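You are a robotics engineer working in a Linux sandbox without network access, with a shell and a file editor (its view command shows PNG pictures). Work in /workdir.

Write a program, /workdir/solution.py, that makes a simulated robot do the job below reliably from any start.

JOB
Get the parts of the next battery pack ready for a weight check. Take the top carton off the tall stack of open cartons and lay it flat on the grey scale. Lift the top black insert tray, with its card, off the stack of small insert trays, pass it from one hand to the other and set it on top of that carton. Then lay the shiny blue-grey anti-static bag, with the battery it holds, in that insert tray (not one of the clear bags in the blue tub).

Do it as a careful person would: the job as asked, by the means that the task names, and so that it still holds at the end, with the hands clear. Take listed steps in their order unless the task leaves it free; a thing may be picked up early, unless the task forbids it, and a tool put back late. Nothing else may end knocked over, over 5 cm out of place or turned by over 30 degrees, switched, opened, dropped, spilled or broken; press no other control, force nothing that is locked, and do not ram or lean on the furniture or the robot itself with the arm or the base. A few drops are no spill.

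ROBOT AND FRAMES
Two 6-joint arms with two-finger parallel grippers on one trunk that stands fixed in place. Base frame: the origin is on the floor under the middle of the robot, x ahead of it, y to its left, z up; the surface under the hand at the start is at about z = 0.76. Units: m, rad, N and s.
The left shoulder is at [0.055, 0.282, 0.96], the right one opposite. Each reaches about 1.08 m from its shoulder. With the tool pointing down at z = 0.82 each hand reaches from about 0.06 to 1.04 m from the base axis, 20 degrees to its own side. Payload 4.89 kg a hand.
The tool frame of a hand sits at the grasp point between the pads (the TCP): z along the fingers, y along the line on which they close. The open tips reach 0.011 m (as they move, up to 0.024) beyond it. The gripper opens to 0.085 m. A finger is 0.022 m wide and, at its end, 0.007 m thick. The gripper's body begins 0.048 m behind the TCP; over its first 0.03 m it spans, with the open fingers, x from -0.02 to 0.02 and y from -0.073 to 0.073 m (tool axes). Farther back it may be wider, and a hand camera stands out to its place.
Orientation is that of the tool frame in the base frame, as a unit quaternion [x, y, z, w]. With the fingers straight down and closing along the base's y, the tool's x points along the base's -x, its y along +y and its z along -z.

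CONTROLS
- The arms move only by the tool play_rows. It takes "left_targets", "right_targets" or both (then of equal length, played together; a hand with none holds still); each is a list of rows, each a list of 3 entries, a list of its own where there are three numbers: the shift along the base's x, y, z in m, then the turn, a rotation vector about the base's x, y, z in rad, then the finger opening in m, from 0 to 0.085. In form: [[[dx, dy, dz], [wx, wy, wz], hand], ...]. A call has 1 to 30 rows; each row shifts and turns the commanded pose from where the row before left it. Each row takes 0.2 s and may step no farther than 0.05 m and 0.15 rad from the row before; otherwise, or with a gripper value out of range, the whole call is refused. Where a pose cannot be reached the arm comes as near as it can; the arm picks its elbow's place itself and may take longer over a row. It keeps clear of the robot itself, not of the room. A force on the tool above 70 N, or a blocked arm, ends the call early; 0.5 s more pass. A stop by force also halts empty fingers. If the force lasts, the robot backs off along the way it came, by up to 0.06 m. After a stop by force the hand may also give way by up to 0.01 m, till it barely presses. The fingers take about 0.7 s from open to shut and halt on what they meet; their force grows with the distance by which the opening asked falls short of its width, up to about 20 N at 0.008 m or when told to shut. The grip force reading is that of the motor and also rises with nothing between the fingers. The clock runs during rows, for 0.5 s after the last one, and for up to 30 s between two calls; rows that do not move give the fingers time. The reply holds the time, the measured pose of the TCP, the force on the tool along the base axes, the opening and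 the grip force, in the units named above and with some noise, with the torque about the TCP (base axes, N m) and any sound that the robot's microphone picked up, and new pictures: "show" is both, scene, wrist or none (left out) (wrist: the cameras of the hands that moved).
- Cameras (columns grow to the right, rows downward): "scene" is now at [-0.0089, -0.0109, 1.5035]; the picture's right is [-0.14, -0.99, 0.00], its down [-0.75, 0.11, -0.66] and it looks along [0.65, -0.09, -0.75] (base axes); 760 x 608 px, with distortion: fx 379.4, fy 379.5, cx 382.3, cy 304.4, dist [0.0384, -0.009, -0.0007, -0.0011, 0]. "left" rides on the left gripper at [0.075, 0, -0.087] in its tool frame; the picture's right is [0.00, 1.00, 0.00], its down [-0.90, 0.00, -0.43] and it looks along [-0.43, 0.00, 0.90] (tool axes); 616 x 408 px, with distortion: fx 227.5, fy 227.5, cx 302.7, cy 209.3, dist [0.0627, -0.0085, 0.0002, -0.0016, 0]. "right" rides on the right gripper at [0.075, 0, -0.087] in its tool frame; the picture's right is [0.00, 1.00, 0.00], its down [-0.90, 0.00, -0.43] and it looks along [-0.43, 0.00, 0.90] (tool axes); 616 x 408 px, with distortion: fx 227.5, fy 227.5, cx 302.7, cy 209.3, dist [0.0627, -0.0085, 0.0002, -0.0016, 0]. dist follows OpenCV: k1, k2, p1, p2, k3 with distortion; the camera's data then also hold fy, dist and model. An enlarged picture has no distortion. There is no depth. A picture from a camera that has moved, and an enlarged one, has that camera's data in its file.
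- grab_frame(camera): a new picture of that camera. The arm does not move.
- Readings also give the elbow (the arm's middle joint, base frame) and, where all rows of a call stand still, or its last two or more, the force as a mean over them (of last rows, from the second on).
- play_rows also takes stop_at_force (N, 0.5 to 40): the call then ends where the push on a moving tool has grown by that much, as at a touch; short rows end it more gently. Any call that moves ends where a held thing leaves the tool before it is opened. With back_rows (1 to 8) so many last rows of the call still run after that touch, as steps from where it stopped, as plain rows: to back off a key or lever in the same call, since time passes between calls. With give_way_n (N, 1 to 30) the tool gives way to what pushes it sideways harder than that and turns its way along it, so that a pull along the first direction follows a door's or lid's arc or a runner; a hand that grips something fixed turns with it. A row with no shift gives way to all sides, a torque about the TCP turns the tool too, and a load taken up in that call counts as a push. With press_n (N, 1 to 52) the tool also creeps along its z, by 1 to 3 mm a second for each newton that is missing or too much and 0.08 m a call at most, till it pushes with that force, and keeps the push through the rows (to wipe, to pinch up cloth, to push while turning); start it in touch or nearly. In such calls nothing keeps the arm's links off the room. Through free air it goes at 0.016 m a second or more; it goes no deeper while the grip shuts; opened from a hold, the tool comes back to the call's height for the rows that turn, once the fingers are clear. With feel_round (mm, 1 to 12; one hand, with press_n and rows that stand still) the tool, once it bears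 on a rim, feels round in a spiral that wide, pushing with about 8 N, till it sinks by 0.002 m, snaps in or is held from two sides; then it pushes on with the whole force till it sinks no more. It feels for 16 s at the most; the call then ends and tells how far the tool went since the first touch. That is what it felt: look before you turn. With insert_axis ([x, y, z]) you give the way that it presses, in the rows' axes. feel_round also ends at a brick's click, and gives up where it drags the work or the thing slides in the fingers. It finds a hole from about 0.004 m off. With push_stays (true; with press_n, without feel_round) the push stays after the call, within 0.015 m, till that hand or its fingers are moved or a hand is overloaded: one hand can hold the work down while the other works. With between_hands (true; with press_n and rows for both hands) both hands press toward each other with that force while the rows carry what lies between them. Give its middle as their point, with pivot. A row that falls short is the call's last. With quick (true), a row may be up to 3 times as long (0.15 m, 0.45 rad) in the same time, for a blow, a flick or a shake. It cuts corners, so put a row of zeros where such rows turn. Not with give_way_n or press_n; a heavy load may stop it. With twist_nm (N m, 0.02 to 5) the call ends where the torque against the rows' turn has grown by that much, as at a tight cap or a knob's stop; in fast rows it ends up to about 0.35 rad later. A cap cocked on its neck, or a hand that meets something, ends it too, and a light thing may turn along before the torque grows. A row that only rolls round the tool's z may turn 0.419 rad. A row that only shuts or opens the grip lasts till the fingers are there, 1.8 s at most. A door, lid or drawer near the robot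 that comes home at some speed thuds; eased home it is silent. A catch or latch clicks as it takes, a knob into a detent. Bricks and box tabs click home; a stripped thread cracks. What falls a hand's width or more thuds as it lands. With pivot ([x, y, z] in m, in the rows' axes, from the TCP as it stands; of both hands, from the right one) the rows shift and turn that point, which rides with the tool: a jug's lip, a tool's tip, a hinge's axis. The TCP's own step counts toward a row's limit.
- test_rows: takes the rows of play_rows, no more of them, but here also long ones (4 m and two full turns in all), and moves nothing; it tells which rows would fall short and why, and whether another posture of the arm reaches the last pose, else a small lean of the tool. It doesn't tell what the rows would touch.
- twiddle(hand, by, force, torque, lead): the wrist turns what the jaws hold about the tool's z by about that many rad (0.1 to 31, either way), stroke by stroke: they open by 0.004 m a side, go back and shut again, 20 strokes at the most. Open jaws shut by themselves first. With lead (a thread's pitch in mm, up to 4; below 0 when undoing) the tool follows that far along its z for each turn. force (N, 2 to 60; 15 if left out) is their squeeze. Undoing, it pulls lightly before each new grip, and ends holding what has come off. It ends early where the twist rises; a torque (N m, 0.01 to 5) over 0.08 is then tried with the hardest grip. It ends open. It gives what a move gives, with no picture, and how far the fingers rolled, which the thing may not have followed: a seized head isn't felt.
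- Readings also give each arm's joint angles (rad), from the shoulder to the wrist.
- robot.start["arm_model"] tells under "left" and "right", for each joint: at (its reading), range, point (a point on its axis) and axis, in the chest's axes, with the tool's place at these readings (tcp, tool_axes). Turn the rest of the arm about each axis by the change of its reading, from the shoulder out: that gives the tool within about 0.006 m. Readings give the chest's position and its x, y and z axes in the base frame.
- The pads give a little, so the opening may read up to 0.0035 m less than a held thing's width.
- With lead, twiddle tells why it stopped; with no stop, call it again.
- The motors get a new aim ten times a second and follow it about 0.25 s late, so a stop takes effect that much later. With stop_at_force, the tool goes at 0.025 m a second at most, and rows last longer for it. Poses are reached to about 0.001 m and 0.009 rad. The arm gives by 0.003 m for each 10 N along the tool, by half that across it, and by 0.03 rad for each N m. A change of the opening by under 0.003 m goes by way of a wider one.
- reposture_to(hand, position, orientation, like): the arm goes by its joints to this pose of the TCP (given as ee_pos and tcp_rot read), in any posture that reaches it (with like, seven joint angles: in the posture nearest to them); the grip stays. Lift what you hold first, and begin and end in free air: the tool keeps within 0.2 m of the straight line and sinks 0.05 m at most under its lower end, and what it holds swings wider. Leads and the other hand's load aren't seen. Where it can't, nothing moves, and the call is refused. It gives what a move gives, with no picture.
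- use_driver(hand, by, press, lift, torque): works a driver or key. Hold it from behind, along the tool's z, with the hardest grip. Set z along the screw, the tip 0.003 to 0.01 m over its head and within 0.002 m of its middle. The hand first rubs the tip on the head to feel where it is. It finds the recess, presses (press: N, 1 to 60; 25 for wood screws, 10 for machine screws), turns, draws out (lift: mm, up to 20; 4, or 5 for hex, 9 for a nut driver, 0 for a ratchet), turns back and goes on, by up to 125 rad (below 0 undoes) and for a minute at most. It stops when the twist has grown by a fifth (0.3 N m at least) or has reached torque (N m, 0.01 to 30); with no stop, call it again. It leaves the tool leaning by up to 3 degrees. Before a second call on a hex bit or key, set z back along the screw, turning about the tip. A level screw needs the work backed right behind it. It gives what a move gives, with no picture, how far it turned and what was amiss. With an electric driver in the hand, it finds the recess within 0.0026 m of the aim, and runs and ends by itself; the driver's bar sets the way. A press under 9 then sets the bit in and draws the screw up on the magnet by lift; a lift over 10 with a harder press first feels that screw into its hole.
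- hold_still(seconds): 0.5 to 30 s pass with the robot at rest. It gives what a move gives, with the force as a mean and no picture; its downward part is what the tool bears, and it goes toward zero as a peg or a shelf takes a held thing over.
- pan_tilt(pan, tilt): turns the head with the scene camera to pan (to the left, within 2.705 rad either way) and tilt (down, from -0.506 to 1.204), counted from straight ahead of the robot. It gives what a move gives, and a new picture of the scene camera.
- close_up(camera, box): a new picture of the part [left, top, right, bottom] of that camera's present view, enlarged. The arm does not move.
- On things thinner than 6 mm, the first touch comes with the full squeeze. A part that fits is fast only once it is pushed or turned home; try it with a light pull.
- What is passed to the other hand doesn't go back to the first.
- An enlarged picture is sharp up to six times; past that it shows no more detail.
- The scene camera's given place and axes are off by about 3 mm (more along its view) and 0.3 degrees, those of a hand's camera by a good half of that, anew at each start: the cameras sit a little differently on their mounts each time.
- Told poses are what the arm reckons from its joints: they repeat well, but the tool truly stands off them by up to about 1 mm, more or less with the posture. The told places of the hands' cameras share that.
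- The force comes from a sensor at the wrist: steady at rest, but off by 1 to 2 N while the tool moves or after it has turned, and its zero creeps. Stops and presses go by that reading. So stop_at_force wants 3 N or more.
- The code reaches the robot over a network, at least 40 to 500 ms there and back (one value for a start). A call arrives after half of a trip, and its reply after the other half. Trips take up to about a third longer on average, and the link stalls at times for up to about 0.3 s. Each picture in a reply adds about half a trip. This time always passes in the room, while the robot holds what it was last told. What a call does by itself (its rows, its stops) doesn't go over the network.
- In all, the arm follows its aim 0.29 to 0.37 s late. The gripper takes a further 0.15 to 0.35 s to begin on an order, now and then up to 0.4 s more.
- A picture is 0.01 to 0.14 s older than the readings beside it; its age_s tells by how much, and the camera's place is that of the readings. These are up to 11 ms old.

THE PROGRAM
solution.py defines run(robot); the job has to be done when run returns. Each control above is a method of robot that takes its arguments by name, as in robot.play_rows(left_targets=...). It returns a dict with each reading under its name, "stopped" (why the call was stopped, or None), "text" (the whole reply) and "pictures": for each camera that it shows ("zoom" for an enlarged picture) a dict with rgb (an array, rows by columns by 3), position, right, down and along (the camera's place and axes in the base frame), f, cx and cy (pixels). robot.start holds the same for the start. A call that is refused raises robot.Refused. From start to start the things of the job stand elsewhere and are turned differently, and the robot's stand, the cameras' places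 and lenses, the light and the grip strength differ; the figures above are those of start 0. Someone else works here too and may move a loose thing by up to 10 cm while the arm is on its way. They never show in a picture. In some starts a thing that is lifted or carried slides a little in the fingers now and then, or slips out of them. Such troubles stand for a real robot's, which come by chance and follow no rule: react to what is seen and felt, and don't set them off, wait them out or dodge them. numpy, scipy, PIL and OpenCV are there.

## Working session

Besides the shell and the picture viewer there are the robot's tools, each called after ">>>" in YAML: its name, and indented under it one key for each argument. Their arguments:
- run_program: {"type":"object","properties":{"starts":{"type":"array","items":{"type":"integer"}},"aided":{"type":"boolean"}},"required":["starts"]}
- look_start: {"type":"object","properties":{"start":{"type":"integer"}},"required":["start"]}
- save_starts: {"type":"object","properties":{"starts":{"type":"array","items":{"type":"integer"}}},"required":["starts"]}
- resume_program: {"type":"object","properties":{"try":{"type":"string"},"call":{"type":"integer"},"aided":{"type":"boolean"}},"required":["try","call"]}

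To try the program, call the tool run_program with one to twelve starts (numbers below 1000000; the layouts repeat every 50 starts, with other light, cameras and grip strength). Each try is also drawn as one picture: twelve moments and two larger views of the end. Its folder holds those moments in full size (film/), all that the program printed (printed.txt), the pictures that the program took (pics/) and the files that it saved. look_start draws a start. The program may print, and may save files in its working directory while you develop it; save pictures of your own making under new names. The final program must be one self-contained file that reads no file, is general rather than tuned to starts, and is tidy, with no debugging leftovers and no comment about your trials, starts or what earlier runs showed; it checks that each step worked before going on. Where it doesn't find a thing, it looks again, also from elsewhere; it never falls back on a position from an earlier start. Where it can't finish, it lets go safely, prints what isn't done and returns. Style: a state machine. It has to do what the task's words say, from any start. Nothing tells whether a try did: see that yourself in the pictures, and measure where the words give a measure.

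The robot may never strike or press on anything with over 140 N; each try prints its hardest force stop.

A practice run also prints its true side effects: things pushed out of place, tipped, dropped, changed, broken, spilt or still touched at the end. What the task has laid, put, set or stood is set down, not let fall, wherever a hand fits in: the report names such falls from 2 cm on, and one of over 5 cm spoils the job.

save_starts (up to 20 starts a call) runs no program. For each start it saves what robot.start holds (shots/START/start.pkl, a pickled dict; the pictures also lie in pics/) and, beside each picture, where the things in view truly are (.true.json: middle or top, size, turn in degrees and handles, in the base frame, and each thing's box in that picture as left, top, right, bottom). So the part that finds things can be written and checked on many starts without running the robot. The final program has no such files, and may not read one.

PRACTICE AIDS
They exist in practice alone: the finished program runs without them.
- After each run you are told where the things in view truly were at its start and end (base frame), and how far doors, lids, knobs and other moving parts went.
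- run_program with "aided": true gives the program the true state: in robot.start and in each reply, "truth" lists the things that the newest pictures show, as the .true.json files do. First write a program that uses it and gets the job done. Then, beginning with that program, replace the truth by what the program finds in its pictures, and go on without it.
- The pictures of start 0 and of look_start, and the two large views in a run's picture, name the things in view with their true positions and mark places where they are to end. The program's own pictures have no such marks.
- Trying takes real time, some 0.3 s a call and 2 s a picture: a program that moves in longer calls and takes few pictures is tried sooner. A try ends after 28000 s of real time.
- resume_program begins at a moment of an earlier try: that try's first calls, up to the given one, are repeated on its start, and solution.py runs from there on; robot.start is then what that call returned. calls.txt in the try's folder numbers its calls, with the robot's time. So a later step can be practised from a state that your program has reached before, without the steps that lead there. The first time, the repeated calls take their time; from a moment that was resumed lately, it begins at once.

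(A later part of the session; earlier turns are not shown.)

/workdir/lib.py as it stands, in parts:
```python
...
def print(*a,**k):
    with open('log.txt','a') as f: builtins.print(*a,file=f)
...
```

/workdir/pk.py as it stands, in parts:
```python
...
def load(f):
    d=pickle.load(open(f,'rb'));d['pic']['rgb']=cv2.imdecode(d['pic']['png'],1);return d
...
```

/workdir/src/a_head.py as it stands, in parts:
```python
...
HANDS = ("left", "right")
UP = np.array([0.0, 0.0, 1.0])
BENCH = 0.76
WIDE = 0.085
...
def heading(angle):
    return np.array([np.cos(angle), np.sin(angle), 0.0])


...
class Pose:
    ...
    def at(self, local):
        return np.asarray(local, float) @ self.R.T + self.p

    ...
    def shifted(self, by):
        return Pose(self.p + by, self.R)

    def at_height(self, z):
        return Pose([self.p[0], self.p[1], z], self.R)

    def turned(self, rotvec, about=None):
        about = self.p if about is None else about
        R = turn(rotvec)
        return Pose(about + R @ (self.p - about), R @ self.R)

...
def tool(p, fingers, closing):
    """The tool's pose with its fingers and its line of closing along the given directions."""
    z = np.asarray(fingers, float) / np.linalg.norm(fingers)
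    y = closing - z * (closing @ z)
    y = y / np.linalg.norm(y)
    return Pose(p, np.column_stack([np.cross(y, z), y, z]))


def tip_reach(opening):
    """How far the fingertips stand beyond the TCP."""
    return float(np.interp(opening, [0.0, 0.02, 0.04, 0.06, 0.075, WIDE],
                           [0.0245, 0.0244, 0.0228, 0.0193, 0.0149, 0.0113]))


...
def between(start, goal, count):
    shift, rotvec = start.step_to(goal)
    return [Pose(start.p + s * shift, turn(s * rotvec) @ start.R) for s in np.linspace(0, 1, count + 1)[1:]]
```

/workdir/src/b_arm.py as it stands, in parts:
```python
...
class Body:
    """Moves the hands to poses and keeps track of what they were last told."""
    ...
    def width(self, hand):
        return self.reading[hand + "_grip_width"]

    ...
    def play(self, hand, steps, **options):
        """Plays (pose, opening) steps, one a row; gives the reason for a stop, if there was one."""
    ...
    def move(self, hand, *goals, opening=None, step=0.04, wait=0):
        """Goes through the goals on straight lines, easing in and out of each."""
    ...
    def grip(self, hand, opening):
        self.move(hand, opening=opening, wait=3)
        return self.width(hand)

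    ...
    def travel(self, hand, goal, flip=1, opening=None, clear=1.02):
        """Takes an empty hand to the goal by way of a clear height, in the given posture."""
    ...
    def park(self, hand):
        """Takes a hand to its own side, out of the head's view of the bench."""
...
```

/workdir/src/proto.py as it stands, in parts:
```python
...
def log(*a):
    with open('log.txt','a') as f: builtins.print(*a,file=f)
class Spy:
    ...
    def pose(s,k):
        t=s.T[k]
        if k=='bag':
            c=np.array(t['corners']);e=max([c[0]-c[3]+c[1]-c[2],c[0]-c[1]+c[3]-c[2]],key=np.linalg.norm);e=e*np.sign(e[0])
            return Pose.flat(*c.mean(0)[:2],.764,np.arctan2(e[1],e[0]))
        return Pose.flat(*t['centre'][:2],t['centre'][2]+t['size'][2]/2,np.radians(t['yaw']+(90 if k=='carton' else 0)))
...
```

```bash
cd /workdir; sed -n '/== tray/,$p' runs/013_start7/log.txt | cut -c1-170 | grep -v "^[0-9]* [0-9.]* [lr] .* w 0.0852" | head -100
```

```text
== tray
40 61.7 r [0.8271, -0.213, 0.869] F [2.7, 3.0, 1.5] w 0.024 0.1 
41 63.5 r [0.8273, -0.2129, 0.834] F [2.7, 2.9, 1.8] w 0.024 0.1 
42 66.9 r [0.8273, -0.2128, 0.8265] F [0.0, 0.1, 1.1] w 0.024 0.1 STOP stopped in row 14 (right hand): the force on the tool changed by as much as was asked; the commande
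touch 0.802520048184767
44 68.9 r [0.8275, -0.2126, 0.8275] F [0.0, 0.4, -0.2] w 0.024 0.1 
45 70.9 r [0.8275, -0.2126, 0.8276] F [-0.1, 0.3, -0.1] w 0.0048 32.4 
       tray [0.878, -0.157, 0.807] -94.0 0
47 73.0 r [0.8273, -0.2126, 0.8594] F [0.1, 0.3, -0.3] w 0.0048 32.3 
       tray [0.878, -0.157, 0.839] -94.0 0
48 77.1 r [0.5041, -0.0795, 0.839] F [0.1, 0.4, -0.5] w 0.0048 32.3 
       tray [0.55, -0.02, 0.819] -90.0 0
56 86.2 l [0.504, 0.0391, 0.8698] F [-2.7, 3.0, 6.4] w 0.026 0.2 
57 88.2 l [0.5041, 0.0393, 0.8409] F [-3.0, 3.2, 7.5] w 0.026 0.1 
58 90.1 l [0.5043, 0.0393, 0.8409] F [-1.7, 3.1, 7.4] w 0.0048 32.4 
59 91.9 r [0.5038, -0.0798, 0.839] F [0.2, 0.3, -0.3] w 0.026 0.1 
       tray [0.549, -0.02, 0.819] -90.0 0
60 93.8 r [0.5036, -0.0798, 0.8687] F [0.3, 0.4, -0.8] w 0.026 0.1 
61 95.6 r [0.5039, -0.16, 0.9191] F [0.1, 0.3, -0.1] w 0.026 0.1 
62 100.5 r [0.3996, -0.5815, 1.1] F [-2.3, -2.7, -2.0] w 0.026 0.0 
64 105.1 l [0.5049, -0.2457, 0.8866] F [-2.3, 3.5, 5.1] w 0.0048 32.3 
       tray [0.553, -0.302, 0.865] -86.0 0
66 108.6 l [0.4224, -0.2816, 0.8286] F [-2.9, 3.0, 6.3] w 0.0048 32.2 
       tray [0.471, -0.338, 0.807] -86.0 0
68 110.5 l [0.4224, -0.2816, 0.8286] F [-3.3, 2.9, 6.8] w 0.0219 0.0 
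       tray [0.471, -0.338, 0.805] -86.0 0
69 112.4 l [0.4225, -0.2816, 0.8773] F [-2.0, 3.0, 5.8] w 0.0219 0.1 
70 119.0 l [0.3988, 0.5808, 1.1006] F [-0.4, -0.3, 0.5] w 0.0219 0.0 
== bag
79 133.0 r [0.6973, -0.0223, 0.7748] F [-3.1, -3.4, 0.6] w 0.0745 2.1 
       bag [0.717, -0.02, 0.765] None None
80 134.8 r [0.6977, -0.0223, 0.7778] F [-2.9, -2.9, 2.6] w 0.0636 3.4 
       bag [0.717, -0.021, 0.768] None None
81 136.5 r [0.6976, -0.022, 0.7801] F [-0.4, -2.8, 1.7] w 0.0544 2.0 
       bag [0.718, -0.022, 0.77] None None
82 138.3 r [0.6979, -0.0218, 0.7819] F [-0.3, -0.8, 1.1] w 0.0449 0.8 
       bag [0.717, -0.021, 0.772] None None
83 140.2 r [0.6975, -0.0217, 0.7835] F [-2.8, -3.0, 2.7] w 0.0299 1.8 
       bag [0.716, -0.018, 0.78] None None
       bag [0.716, -0.025, 0.773] None None
SETBACK bag not clamped
== bag
94 158.6 r [0.6965, -0.0245, 0.7748] F [-2.6, -3.4, 0.4] w 0.0748 0.9 
95 161.2 r [0.6967, -0.0241, 0.7779] F [-2.8, -3.5, 2.0] w 0.0639 0.1 
96 163.8 r [0.6964, -0.0239, 0.7802] F [-3.3, -3.3, 1.9] w 0.0536 0.1 
97 165.5 r [0.6963, -0.0237, 0.7815] F [-2.3, -3.2, 1.3] w 0.0464 1.7 
       bag [0.717, -0.024, 0.773] None None
98 167.5 r [0.6964, -0.0242, 0.7832] F [-2.8, -3.1, 2.7] w 0.0332 6.8 
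       bag [0.716, -0.024, 0.776] None None
       bag [0.717, -0.026, 0.772] None None
SETBACK bag not clamped
== bag
109 185.6 r [0.6969, -0.0231, 0.7747] F [-3.2, -3.6, 0.7] w 0.0748 0.9 
110 187.4 r [0.6971, -0.0232, 0.7779] F [-3.5, -3.4, 2.2] w 0.0639 2.3 
111 188.7 r [0.6972, -0.023, 0.7803] F [-2.3, -2.9, -1.2] w 0.0541 0.3 STOP stopped in row 2 (right hand): the held thing left the tool; the commanded pose is now the mea
113 191.5 r [0.698, -0.0224, 0.7815] F [-4.8, -4.6, 0.5] w 0.0464 0.0 
       bag [0.717, -0.025, 0.772] None None
114 194.4 r [0.6989, -0.0221, 0.7829] F [-3.9, -3.7, 2.2] w 0.0364 21.4 
       bag [0.717, -0.024, 0.772] None None
116 196.9 r [0.6986, -0.0224, 0.86] F [-2.7, -3.3, -2.7] w 0.0367 21.4 
       bag [0.717, -0.022, 0.849] None None
117 201.6 r [0.4751, -0.3984, 0.8963] F [-5.0, -5.9, -3.9] w 0.0367 20.6 
       bag [0.477, -0.417, 0.884] None None
119 205.1 r [0.4702, -0.3184, 0.8256] F [-5.0, -6.0, -3.5] w 0.0364 20.9 
       bag [0.473, -0.337, 0.814] None None
120 207.1 r [0.4702, -0.3183, 0.8257] F [-4.7, -6.1, -3.3] w 0.0604 0.1 
       bag [0.473, -0.337, 0.813] None None
121 208.8 r [0.4702, -0.3185, 0.8375] F [-4.7, -6.3, -3.7] w 0.0604 0.0 
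122 210.8 r [0.4703, -0.3185, 0.8755] F [-5.1, -6.1, -3.9] w 0.0804 0.0 
123 212.3 r [0.4735, -0.3641, 0.9244] F [-4.9, -5.5, -3.7] w 0.0804 0.0 
125 217.1 r [0.4004, -0.5804, 1.0994] F [-2.5, -2.7, -2.2] w 0.0804 0.1 
127 220.7 l [0.3989, 0.5805, 1.3032] F [0.2, 3.8, 3.2] w 0.0219 0.1 
the hand fell short of its pose
129 225.2 r [0.4007, -0.5811, 1.3013] F [-3.2, -7.3, -2.8] w 0.0804 0.1 
the hand fell short of its pose
```

```bash
cd /workdir; sed -n '1,/== bag/p' runs/013_start3/log.txt | grep -v "^[0-9]* [0-9.]* [lr] .*[0-9] $" | cut -c1-210; cat e7.py | tail -50
```

```text
       carton [0.76, 0.252, 0.954] -90.0 0
       scale [0.42, -0.171, 0.769] 165.0 0
       tray [0.877, -0.157, 0.807] -94.0 0
       bag [0.716, -0.019, 0.764] None None
== carton
       carton [0.76, 0.253, 0.954] -90.0 0
       carton [0.76, 0.253, 0.979] -90.0 0
       carton [0.72, 0.091, 0.979] -90.0 0
seat -30.0 [0.009 0.025 0.02 ] [[0.12, -0.03, 0.9], [0.26, -0.0, 1.0]]
{'stopped': None, 'text': "left hand would fall short: row 2 (row 2: the arm would meet the robot's body; short by 0.169 m and 0.0 rad; no clear posture reaches the last pose from here; it does with the tool tu
       carton [0.41, -0.195, 0.874] -120.0 15
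       carton [0.411, -0.196, 0.815] -120.0 15
       carton [0.409, -0.194, 0.809] -120.0 14
       carton [0.409, -0.194, 0.804] -120.0 10
       carton [0.408, -0.194, 0.801] -120.0 8
       carton [0.408, -0.193, 0.798] -120.0 6
       carton [0.408, -0.194, 0.788] -120.0 0
== tray
42 78.4 r [0.8269, -0.213, 0.8265] F [0.3, -0.4, 1.4] w 0.0244 0.3 STOP stopped in row 14 (right hand): the force on the tool changed by as much as was asked; the commanded pose now lies on the row's line, as f
       tray [0.877, -0.156, 0.807] -94.0 0
touch 0.8025202405942918
47 86.3 r [0.8269, -0.213, 0.8591] F [0.0, -0.5, -0.1] w 0.0 16.2 STOP stopped in row 6 (right hand): the held thing left the tool; the commanded pose is now the measured one
       tray [0.876, -0.157, 0.807] -94.0 0
SETBACK stopped in row 6 (right hand): the held thing left the tool; the commanded pose is now the measured one
== tray
54 99.9 r [0.8263, -0.2133, 0.8263] F [-0.1, 0.2, 1.1] w 0.024 0.2 STOP stopped in row 15 (right hand): the force on the tool changed by as much as was asked; the commanded pose now lies on the row's line, as f
touch 0.80222048118618
       tray [0.877, -0.157, 0.807] -94.0 0
       tray [0.877, -0.157, 0.84] -94.0 0
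       tray [0.551, -0.02, 0.819] -90.0 0
       tray [0.55, -0.02, 0.819] -90.0 0
       tray [0.424, -0.105, 0.864] -30.0 0
       tray [0.407, -0.194, 0.806] -30.0 0
       tray [0.407, -0.194, 0.805] -30.0 0
== bag
B.rep=lambda s,h:None
def run(robot):
    b=B(robot)
    sc=robot.start['pictures']['scene'];b.truth=robot.start['truth']
    off={0.4627:-.022,0.4467:.009}[robot.start['left_ee_pos'][0]]
    def close(g1):
        gs=[g for g in(.074,.066,.056,.046) if g>g1+.003]+[g1];zp=b.pose('right')[0][2]
        for g in gs:
            z=.76+reach(max(g,.04))-.0015
            b.last=robot.play_rows(right_targets=[[[0,0,0],[0,0,0],g]]+[[[0,0,(z-zp)/2],[0,0,0],g]]*2);zp=z
        b.open['right']=g1
    def rep(n):
        b.zoom('scene',sc,C+[0,0,.79],45,n);t=find(b,'bag')[0]
        print(n,t['centre'],[c[2] for c in t['corners']],t['top_z'],b.last['right_grip_width'],b.last['right_grip_force'])
    head=np.radians(6);a=np.array([np.cos(head),np.sin(head),0]);n=np.array([-a[1],a[0],0]);R=frame([0,0,-1],n)
    b.move('left',[.3,.6,1.15])
    for k,g1 in enumerate([None,.055,.046,.040,.036,.030]):
        t=find(b,'bag')[0];c=np.array(t['corners']);C=c.mean(0)*[1,1,0]+a*(off if g1 else -.022)
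        b.move('right',C+[0,0,.83],R,g=.085,wait=1)
        b.move('right',C+[0,0,.7725],R,step=.02)
        if g1 is None:
            close(.07);b.move('right',b.pose('right')[0]+n*.02,step=.007);C=C+n*.02
        else:
            close(g1);p=b.pose('right')[0]
            b.move('right',p+[0,0,.03],step=.01)
            b.move('right',p+[-.1,0,.03],step=.035)
            b.move('right',p+[0,0,.03],step=.035,wait=8)
            rep('k%d_held'%k)
            b.move('right',p+[0,0,.002],step=.01)
        b.move('right',g=.085,wait=2)
        b.move('right',C+[0,0,.86],R)
        rep('k%d_rest'%k)
    b.move('right',[.6,-.3,1.1],frame([1,0,1],[0,1,0]))
    quiet_end(b)
```

```bash
cd /workdir; python3 - <<'E'
import pickle,json,glob
for s in range(30):
    d=pickle.load(open(f'shots/{s}/start.pkl','rb'))
    T={}
    for f in glob.glob(f'shots/{s}/**/*.true.json',recursive=True):
        j=json.load(open(f));j=j if isinstance(j,list) else j.get('things',j)
        for t in j:
            if t['name'] in('check scale','front filled anti-static bag'):T[t['name']]=t
    sc=T.get('check scale');bg=T.get('front filled anti-static bag')
    print(s,d['left_ee_pos'][0],sc and (sc['centre'][:2],sc['yaw']),bg and bg['centre'][:2])
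E
sed -n '1,/^def run/p' src/proto.py | head -n -1 > src/spy.py
cat > src/x1.py <<'E'
def quiet(robot,b):
    for h in HANDS:
        try:b.park(h);b.move(h,tool(b.pose[h].p+[0,0,.3],[1,0,.9],heading(np.pi/2)))
        except Exception as e:log(e)
    robot.pan_tilt(pan=2.5,tilt=-.4)
def run(robot):
    r=Spy(robot);b=Body(r)
    th=np.radians(TH[robot.start['left_ee_pos'][0]])
    b.park('left');b.park('right');r.pan_tilt(pan=-.1,tilt=.85)
    for k in range(4):
        g=r.pose('bag').turned(np.pi*UP)
        G=tool(g.at([.02,0,0]),-UP,-g.R[:,1]).at_height(.772)
        b.travel('right',G.shifted(.025*UP),opening=WIDE,clear=.9)
        b.move('right',G,step=.008)
        for w in(.074,.066,.056,.046,.032):
            P=G.at_height(BENCH+tip_reach(max(w,.04))-.0015)
            b.play('right',[(b.pose['right'],w)]+[(q,w) for q in between(b.pose['right'],P,2)])
        r.tag='baggrip';r.grab_frame(camera='right')
        if b.width('right')>.035:break
        b.grip('right',WIDE)
    b.move('right',P.shifted(.035*UP),step=.015)
    Q=P.shifted([-.02,.11,0]).turned(th*UP)
    b.move('right',Q.shifted(.035*UP),Q.shifted(.003*UP),step=.02);b.grip('right',WIDE);b.move('right',Q.shifted(.1*UP));r.tag='bagmoved';r.grab_frame(camera='right')
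    quiet(robot,b)
E
```

```text
0 0.4919 ([0.391, -0.257], 29.0) [0.716, 0.031]
1 0.5627 ([0.387, -0.06], 171.0) [0.716, 0.031]
2 0.516 ([0.444, -0.386], 46.0) [0.716, -0.069]
3 0.5554 ([0.42, -0.171], 165.0) [0.716, -0.019]
4 0.5698 ([0.426, -0.227], -156.0) [0.716, -0.019]
5 0.517 ([0.522, -0.358], -82.0) [0.716, -0.019]
6 0.5396 ([0.46, -0.309], -151.0) [0.716, -0.069]
7 0.4986 ([0.463, -0.352], -166.0) [0.716, -0.019]
8 0.5715 ([0.393, 0.043], -48.0) [0.716, 0.031]
9 0.5149 ([0.445, -0.109], 153.0) [0.716, -0.069]
10 0.5646 ([0.372, 0.024], 152.0) [0.766, -0.019]
11 0.502 ([0.399, -0.069], -136.0) [0.716, -0.019]
12 0.4783 ([0.328, -0.307], -39.0) [0.716, 0.031]
13 0.6372 ([0.58, -0.235], 176.0) [0.716, 0.031]
14 0.5703 ([0.571, -0.236], 49.0) [0.766, -0.019]
15 0.5826 ([0.399, -0.086], -170.0) [0.716, -0.019]
16 0.4526 ([0.493, -0.317], 1.0) [0.716, -0.019]
17 0.5131 ([0.366, -0.178], 103.0) [0.716, -0.019]
18 0.516 ([0.359, -0.425], 76.0) [0.716, -0.019]
19 0.6491 ([0.446, -0.144], -167.0) [0.716, -0.019]
20 0.5238 ([0.636, -0.35], 90.0) [0.766, 0.031]
21 0.4627 ([0.383, -0.404], 105.0) [0.716, -0.069]
22 0.4768 ([0.401, -0.025], -7.0) [0.766, 0.031]
23 0.5761 ([0.577, -0.25], -167.0) [0.716, 0.031]
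24 0.5814 ([0.424, -0.145], 60.0) [0.716, 0.031]
25 0.4475 ([0.464, -0.22], 139.0) [0.716, -0.069]
26 0.5003 ([0.427, -0.383], -38.0) [0.766, -0.019]
27 0.5084 ([0.483, -0.132], -15.0) [0.716, 0.031]
28 0.4467 ([0.512, -0.237], -21.0) [0.716, -0.019]
29 0.4505 ([0.541, -0.329], 5.0) [0.716, -0.019]
```

```bash
cd /workdir/src; (cat a_head.py b_arm.py d_plan.py spy.py; echo "TH={0.4526:0,0.4627:-42,0.5003:-52,0.4467:-90,0.4505:50}"; cat x1.py) > ../solution.py
```

```text
(no output)
```

>>> run_program:
  starts: [16,21,26,28,29]
  aided: true

```text
start 16: the program ran to its end; ended at 58 s after 22 calls; force stops 0; side effects: none; picture: runs/014_start16/film.png
truly, at the start (base frame, m): battery carton middle [0.76, 0.252, 0.954], turned -90.0 degrees; check scale middle [0.493, -0.317, 0.769], turned 1.0 degrees; insert tray middle [0.877, -0.157, 0.807], turned -94.0 degrees; front filled anti-static bag middle [0.716, -0.019, 0.764]; insert top [0.877, -0.155, 0.803], turned -94.0 degrees; battery carton middle [0.79, 0.275, 0.934], turned -88.0 degrees
truly, at the end (base frame, m): battery carton middle [0.76, 0.252, 0.954], turned -90.0 degrees; check scale middle [0.493, -0.317, 0.769], turned 1.0 degrees; insert tray middle [0.877, -0.157, 0.807], turned -94.0 degrees; front filled anti-static bag middle [0.697, 0.089, 0.771]
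truly, parts that move: check scale tare button slides from 0 (shut) to 2 (open) mm: -0 at the start, -0 to -0 on the way, -0 at the end; dust flap turns from 0 (shut) to 150 (open) degrees: 79 at the start, 79 to 79 on the way, 79 at the end; dust flap turns from 0 (shut) to 150 (open) degrees: 95 at the start, 95 to 95 on the way, 95 at the end; dust flap turns from 0 (shut) to 150 (open) degrees: 84.4 at the start, 84.4 to 84.4 on the way, 84.4 at the end; tuck tongue turns from -20 (shut) to 90 (open) degrees: 75.4 at the start, 75.4 to 75.4 on the way, 75.4 at the end; dust flap turns from 0 (shut) to 150 (open) degrees: 75.8 at the start, 75.8 to 75.8 on the way, 75.8 at the end

start 21: the program ran to its end; ended at 59 s after 22 calls; force stops 0; side effects: bagged battery was pushed out of place; picture: runs/014_start21/film.png
truly, at the start (base frame, m): battery carton middle [0.76, 0.202, 0.954], turned -90.0 degrees; check scale middle [0.383, -0.404, 0.769], turned 105.0 degrees; insert tray middle [0.877, -0.207, 0.807], turned -94.0 degrees; front filled anti-static bag middle [0.716, -0.069, 0.764]; insert top [0.877, -0.205, 0.803], turned -94.0 degrees; check scale tare button middle [0.429, -0.338, 0.779], slid to -0.0 (shut 0.0, open 0.002); adhesive strip middle [0.741, -0.242, 0.762], its own corners [[0.713, -0.226, 0.762], [0.712, -0.256, 0.762], [0.768, -0.258, 0.762], [0.769, -0.228, 0.762]], 100% lying open; insert tray middle [0.753, -0.215, 0.767], turned -98.0 degrees; phone battery middle [0.762, -0.489, 0.821], turned 142.0 degrees; phone battery middle [0.79, -0.47, 0.825], turned -134.0 degrees; warranty card middle [0.756, -0.208, 0.763], its own corners [[0.783, -0.168, 0.763], [0.72, -0.176, 0.763], [0.73, -0.248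, 0.763], [0.793, -0.239, 0.763]], 100% lying open; short battery middle [0.798, -0.454, 0.821], turned -126.0 degrees; phone battery middle [0.763, -0.49, 0.816], turned 145.0 degrees; short battery middle [0.801, -0.455, 0.816], turned -126.0 degrees; phone battery middle [0.763, -0.491, 0.812], turned 146.0 degrees; short battery middle [0.795, -0.453, 0.807], turned -120.0 degrees
truly, at the end (base frame, m): battery carton middle [0.76, 0.202, 0.954], turned -90.0 degrees; check scale middle [0.383, -0.404, 0.769], turned 105.0 degrees; insert tray middle [0.877, -0.207, 0.807], turned -94.0 degrees; front filled anti-static bag middle [0.694, 0.03, 0.772]
truly, parts that move: check scale tare button slides from 0 (shut) to 2 (open) mm: -0 at the start, -0 to -0 on the way, -0 at the end; dust flap turns from 0 (shut) to 150 (open) degrees: 79 at the start, 79 to 79 on the way, 79 at the end; dust flap turns from 0 (shut) to 150 (open) degrees: 75.8 at the start, 75.8 to 75.8 on the way, 75.8 at the end; dust flap turns from 0 (shut) to 150 (open) degrees: 79.5 at the start, 79.5 to 79.5 on the way, 79.5 at the end; dust flap turns from 0 (shut) to 150 (open) degrees: 86 at the start, 86 to 86 on the way, 86 at the end; tuck tongue turns from -20 (shut) to 90 (open) degrees: 75.4 at the start, 75.4 to 75.4 on the way, 75.4 at the end

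start 26: the program ran to its end; ended at 50 s after 22 calls; force stops 0; side effects: bagged battery was pushed out of place; picture: runs/014_start26/film.png
truly, at the start (base frame, m): battery carton middle [0.81, 0.252, 0.954], turned -90.0 degrees; check scale middle [0.427, -0.383, 0.769], turned -38.0 degrees; insert tray middle [0.927, -0.157, 0.807], turned -94.0 degrees; front filled anti-static bag middle [0.766, -0.019, 0.764]; insert top [0.927, -0.155, 0.803], turned -94.0 degrees; phone battery middle [0.812, -0.439, 0.821], turned 142.0 degrees; phone battery middle [0.84, -0.42, 0.825], turned -134.0 degrees; short battery middle [0.849, -0.404, 0.821], turned -126.0 degrees; phone battery middle [0.813, -0.44, 0.816], turned 145.0 degrees; adhesive strip middle [0.791, -0.192, 0.762], its own corners [[0.764, -0.176, 0.762], [0.762, -0.206, 0.762], [0.818, -0.208, 0.762], [0.819, -0.178, 0.762]], 100% lying open; phone battery middle [0.813, -0.441, 0.812], turned 146.0 degrees; short battery middle [0.851, -0.405, 0.816], turned -126.0 degrees; phone battery middle [0.81, -0.443, 0.807], turned 150.0 degrees; short battery middle [0.845, -0.403, 0.807], turned -120.0 degrees; short battery middle [0.853, -0.406, 0.812], turned -125.0 degrees; insert tray middle [0.803, -0.165, 0.767], turned -98.0 degrees
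truly, at the end (base frame, m): battery carton middle [0.81, 0.252, 0.954], turned -90.0 degrees; check scale middle [0.427, -0.383, 0.769], turned -38.0 degrees; insert tray middle [0.927, -0.157, 0.807], turned -94.0 degrees; front filled anti-static bag middle [0.74, 0.072, 0.772]
truly, parts that move: check scale tare button slides from 0 (shut) to 2 (open) mm: -0 at the start, -0 to -0 on the way, -0 at the end; dust flap turns from 0 (shut) to 150 (open) degrees: 79 at the start, 79 to 79 on the way, 79 at the end; dust flap turns from 0 (shut) to 150 (open) degrees: 75.8 at the start, 75.8 to 75.8 on the way, 75.8 at the end; tuck tongue turns from -20 (shut) to 90 (open) degrees: 75.4 at the start, 75.4 to 75.4 on the way, 75.4 at the end; dust flap turns from 0 (shut) to 150 (open) degrees: 95 at the start, 95 to 95 on the way, 95 at the end

start 28: the program ran to its end; ended at 54 s after 22 calls; force stops 0; side effects: bagged battery was pushed out of place; picture: runs/014_start28/film.png
truly, at the start (base frame, m): battery carton middle [0.76, 0.252, 0.954], turned -90.0 degrees; check scale middle [0.512, -0.237, 0.769], turned -21.0 degrees; insert tray middle [0.877, -0.157, 0.807], turned -94.0 degrees; front filled anti-static bag middle [0.716, -0.019, 0.764]; insert top [0.877, -0.155, 0.803], turned -94.0 degrees; check scale tare button middle [0.538, -0.314, 0.779], slid to -0.0 (shut 0.0, open 0.002); phone battery middle [0.762, -0.439, 0.821], turned 142.0 degrees; phone battery middle [0.79, -0.42, 0.825], turned -134.0 degrees; short battery middle [0.799, -0.404, 0.821], turned -126.0 degrees; phone battery middle [0.763, -0.44, 0.816], turned 145.0 degrees; phone battery middle [0.763, -0.441, 0.812], turned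 146.0 degrees; short battery middle [0.801, -0.405, 0.816], turned -126.0 degrees; phone battery middle [0.76, -0.443, 0.807], turned 150.0 degrees; adhesive strip middle [0.741, -0.192, 0.762], its own corners [[0.714, -0.176, 0.762], [0.712, -0.206, 0.762], [0.768, -0.208, 0.762], [0.769, -0.178, 0.762]], 100% lying open; short battery middle [0.795, -0.403, 0.807], turned -120.0 degrees; short battery middle [0.803, -0.406, 0.812], turned -125.0 degrees
truly, at the end (base frame, m): battery carton middle [0.76, 0.252, 0.954], turned -90.0 degrees; check scale middle [0.512, -0.237, 0.769], turned -21.0 degrees; insert tray middle [0.877, -0.157, 0.807], turned -94.0 degrees; front filled anti-static bag middle [0.681, 0.072, 0.772]
truly, parts that move: check scale tare button slides from 0 (shut) to 2 (open) mm: -0 at the start, -0 to -0 on the way, -0 at the end; dust flap turns from 0 (shut) to 150 (open) degrees: 79 at the start, 79 to 79 on the way, 79 at the end; dust flap turns from 0 (shut) to 150 (open) degrees: 75.8 at the start, 75.8 to 75.8 on the way, 75.8 at the end; dust flap turns from 0 (shut) to 150 (open) degrees: 79.5 at the start, 79.5 to 79.5 on the way, 79.5 at the end; dust flap turns from 0 (shut) to 150 (open) degrees: 86 at the start, 86 to 86 on the way, 86 at the end; tuck tongue turns from -20 (shut) to 90 (open) degrees: 75.4 at the start, 75.4 to 75.4 on the way, 75.4 at the end

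start 29: the program ran to its end; ended at 49 s after 22 calls; force stops 0; side effects: bagged battery was pushed out of place; picture: runs/014_start29/film.png
truly, at the start (base frame, m): battery carton middle [0.76, 0.252, 0.954], turned -90.0 degrees; check scale middle [0.541, -0.329, 0.769], turned 5.0 degrees; insert tray middle [0.877, -0.157, 0.807], turned -94.0 degrees; front filled anti-static bag middle [0.716, -0.019, 0.764]; insert top [0.877, -0.155, 0.803], turned -94.0 degrees; check scale tare button middle [0.598, -0.386, 0.779], slid to -0.0 (shut 0.0, open 0.002); battery carton middle [0.79, 0.275, 0.934], turned -88.0 degrees
truly, at the end (base frame, m): battery carton middle [0.76, 0.252, 0.954], turned -90.0 degrees; check scale middle [0.541, -0.329, 0.769], turned 5.0 degrees; insert tray middle [0.877, -0.157, 0.807], turned -94.0 degrees; front filled anti-static bag middle [0.69, 0.105, 0.772]
truly, parts that move: check scale tare button slides from 0 (shut) to 2 (open) mm: -0 at the start, -0 to -0 on the way, -0 at the end; dust flap turns from 0 (shut) to 150 (open) degrees: 79 at the start, 79 to 79 on the way, 79 at the end; dust flap turns from 0 (shut) to 150 (open) degrees: 79.5 at the start, 79.5 to 79.5 on the way, 79.5 at the end; dust flap turns from 0 (shut) to 150 (open) degrees: 95 at the start, 95 to 95 on the way, 95 at the end; dust flap turns from 0 (shut) to 150 (open) degrees: 86 at the start, 86 to 86 on the way, 86 at the end; dust flap turns from 0 (shut) to 150 (open) degrees: 84.4 at the start, 84.4 to 84.4 on the way, 84.4 at the end; tuck tongue turns from -20 (shut) to 90 (open) degrees: 75.4 at the start, 75.4 to 75.4 on the way, 75.4 at the end; dust flap turns from 0 (shut) to 150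 (open) degrees: 75.8 at the start, 75.8 to 75.8 on the way, 75.8 at the end
```

```bash
cd /workdir; grep -h "^seat" runs/01[23]_start*/log.txt; for s in 1 2 5 6; do echo $s; grep "   tray" runs/013_start$s/log.txt | tr -s ' ' | tr '\n' ';'; echo; grep -m3 "w 0.0048" runs/013_start$s/log.txt | tail -1;  grep "w 0.03" runs/013_start$s/log.txt | head -1; done; grep "   tray" runs/012_start16/log.txt | tr -s ' ' | tr '\n' ';'; grep -h "^{'stopped" runs/013_start1/log.txt runs/013_start8/log.txt runs/013_start5/log.txt; python3 -c "
import pickle
d=pickle.load(open('shots/0/start.pkl','rb'));print(d.keys());print(d['arm_model']['left']); print({k:(v if k!='rgb' else v.shape) for k,v in d['pictures']['left'].items()})"
```

```text
seat -71.0 [-0.008  0.012  0.02 ] [[0.27, 0.06, 0.91], [0.38, 0.14, 1.0]]
seat -84.0 [-0.027  0.01   0.02 ] [[0.43, 0.02, 0.9], [0.54, 0.11, 1.0]]
seat -89.0 [-0.03  -0.011  0.02 ] [[0.41, 0.27, 0.91], [0.52, 0.4, 0.92]]
seat -59.0 [-0.003  0.013  0.02 ] [[0.26, -0.1, 0.91], [0.39, -0.04, 1.0]]
seat -30.0 [0.009 0.025 0.02 ] [[0.12, -0.03, 0.9], [0.26, -0.0, 1.0]]
seat -76.0 [-0.012 -0.012  0.02 ] [[0.35, 0.11, 0.91], [0.45, 0.21, 1.0]]
seat -72.0 [-0.006  0.001  0.02 ] [[0.42, -0.04, 0.9], [0.53, 0.04, 1.0]]
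seat -71.0 [-0.012 -0.012  0.02 ] [[0.36, 0.02, 0.91], [0.47, 0.1, 1.0]]
seat -86.0 [-0.012 -0.012  0.02 ] [[0.45, -0.01, 0.91], [0.56, 0.08, 1.0]]
seat -48.0 [-0.004  0.01   0.02 ] [[0.18, 0.3, 0.9], [0.21, 0.43, 0.99]]
1
 tray [0.877, -0.107, 0.807] -94.0 0; tray [0.877, -0.106, 0.807] -94.0 0; tray [0.877, -0.107, 0.807] -94.0 0; tray [0.878, -0.107, 0.807] -94.0 0; tray [0.877, -0.107, 0.839] -94.0 0; tray [0.55, -0.251, 0.819] -90.0 0; tray [0.504, -0.023, 0.865] -89.0 0; tray [0.504, -0.023, 0.864] -89.0 0; tray [0.419, -0.055, 0.807] -89.0 0; tray [0.419, -0.054, 0.807] -89.0 0; tray [0.419, -0.054, 0.805] -89.0 0;
48 78.7 r [0.5044, -0.3099, 0.8391] F [0.2, 0.0, -0.6] w 0.0048 23.4 
84 144.6 r [0.6989, 0.0289, 0.7829] F [-3.8, 1.7, 8.6] w 0.0384 19.7 
2
 tray [0.877, -0.207, 0.807] -94.0 0; tray [0.878, -0.207, 0.807] -94.0 0; tray [0.877, -0.207, 0.84] -94.0 0; tray [0.551, -0.02, 0.82] -90.0 0; tray [0.551, -0.02, 0.819] -90.0 0; tray [0.489, -0.309, 0.866] -59.0 0; tray [0.432, -0.378, 0.807] -59.0 0; tray [0.432, -0.378, 0.805] -59.0 0;
83 137.7 r [0.6986, -0.0713, 0.7825] F [1.2, -1.8, 1.1] w 0.0384 15.5 
5
 tray [0.877, -0.157, 0.807] -94.0 0; tray [0.878, -0.157, 0.807] -94.0 0; tray [0.877, -0.157, 0.838] -94.0 0; tray [0.421, -0.021, 0.818] -90.0 0; tray [0.421, -0.02, 0.818] -90.0 0; tray [0.42, -0.02, 0.818] -90.0 0; tray [0.42, -0.021, 0.818] -90.0 0; tray [0.42, -0.02, 0.818] -90.0 0; tray [0.594, -0.3, 0.864] -72.0 0; tray [0.524, -0.355, 0.806] -72.0 0; tray [0.523, -0.355, 0.805] -72.0 0;
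48 86.3 r [0.3749, -0.0798, 0.839] F [0.0, -0.3, 0.2] w 0.0048 21.1 
83 155.1 r [0.6984, -0.0223, 0.783] F [-2.6, 2.1, 4.4] w 0.0384 22.7 
6
 tray [0.877, -0.207, 0.807] -94.0 0; tray [0.878, -0.207, 0.807] -94.0 0; tray [0.878, -0.207, 0.841] -94.0 0; tray [0.55, -0.02, 0.816] -90.0 2; tray [0.55, -0.021, 0.816] -90.0 2; tray [0.534, -0.238, 0.86] -71.0 2; tray [0.464, -0.296, 0.805] -71.0 0;
83 151.2 r [0.6985, -0.0722, 0.7819] F [-1.1, -2.3, 3.7] w 0.0381 29.5 
 tray [0.877, -0.157, 0.807] -94.0 0; tray [0.877, -0.157, 0.839] -94.0 0; tray [0.421, -0.021, 0.819] -90.0 0; tray [0.421, -0.021, 0.818] -90.0 0; tray [0.42, -0.021, 0.818] -90.0 0; tray [0.546, -0.267, 0.864] -83.0 0; tray [0.465, -0.307, 0.807] -83.0 0; tray [0.466, -0.307, 0.807] -83.0 0; tray [0.465, -0.307, 0.805] -83.0 0;{'stopped': None, 'text': "left hand would fall short: row 2 (row 2: the arm would meet the robot's body; short by 0.009 m and 0.0 rad; no clear posture reaches the last pose from here; it does with the tool turned by [0.0, 0.07, -0.244] rad about the base axes)", 'left hand would fall short': "row 2 (row 2: the arm would meet the robot's body; short by 0.009 m and 0.0 rad; no clear posture reaches the last pose from here; it does with the tool turned by [0.0, 0.07, -0.244] rad about the base axes)"}
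{'stopped': None, 'text': "left hand would fall short: row 1, 2 (row 1: the arm would meet the robot's body; short by 0.04 m and 0.105 rad; no clear posture reaches the last pose from here; it does with the tool turned by [0.175, 0.087, 0.175] rad about the base axes)", 'left hand would fall short': "row 1, 2 (row 1: the arm would meet the robot's body; short by 0.04 m and 0.105 rad; no clear posture reaches the last pose from here; it does with the tool turned by [0.175, 0.087, 0.175] rad about the base axes)"}
{'stopped': None, 'text': 'every row is in reach', 'every row is in reach': ''}
dict_keys(['stopped', 'text', 'clock', 'left_ee_pos', 'left_tcp_rot', 'left_wrist_force', 'left_ft_torque', 'left_grip_width', 'left_grip_force', 'left_joint angles', 'left_elbow', 'right_ee_pos', 'right_tcp_rot', 'right_wrist_force', 'right_ft_torque', 'right_grip_width', 'right_grip_force', 'right_joint angles', 'right_elbow', 'chest position', 'chest axes', 'head pan, tilt', 'pictures', 'arm_model'])
{'at': [0.03892, -0.11414, 0.0, 1.50552, 1.39173, 1.57027, 0.04049], 'range': [[-2.96706, 2.96706], [-1.65806, 1.95477], [0.0, 0.0], [0.03491, 2.86234], [-1.15192, 4.76475], [-2.96706, 2.96706], [-3.05433, 3.05433]], 'point': [[0.06, 0.42, 0.0], [0.0546, 0.2821, 0.0], [0.0546, 0.2821, 0.0], [0.0114, 0.4149, 0.4222], [0.3968, 0.3999, 0.4922], [0.3919, 0.273, 0.4922], [0.4918, 0.269, 0.3922]], 'axis': [[0.0, 0.0, -1.0], [0.0389, 0.9992, 0.0], [0.0, 0.0, 0.0], [0.0389, 0.9992, 0.0], [-0.0389, -0.9992, 0.0], [0.9992, -0.0389, 0.0002], [-0.0002, 0.0005, 1.0]], 'slides': [False, False, False, False, False, False, False], 'tcp': [0.4918, 0.269, 0.2501], 'tool_axes': [[-1.0, -0.0016, -0.0002], [-0.0016, 1.0, -0.0005], [0.0002, -0.0005, -1.0]]}
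{'position': array([0.4161, 0.2686, 1.2968]), 'right': array([-2.e-03,  1.e+00, -9.e-04]), 'down': array([0.9026, 0.0022, 0.4305]), 'along': array([ 0.4305,  0.    , -0.9026]), 'f': 227.5, 'cx': 302.7, 'cy': 209.3, 'fy': 227.5, 'dist': array([ 0.0627, -0.0085,  0.0002, -0.0016,  0.    ]), 'model': 'radial', 'age_s': 0.049, 'rgb': (408, 616, 3)}
```

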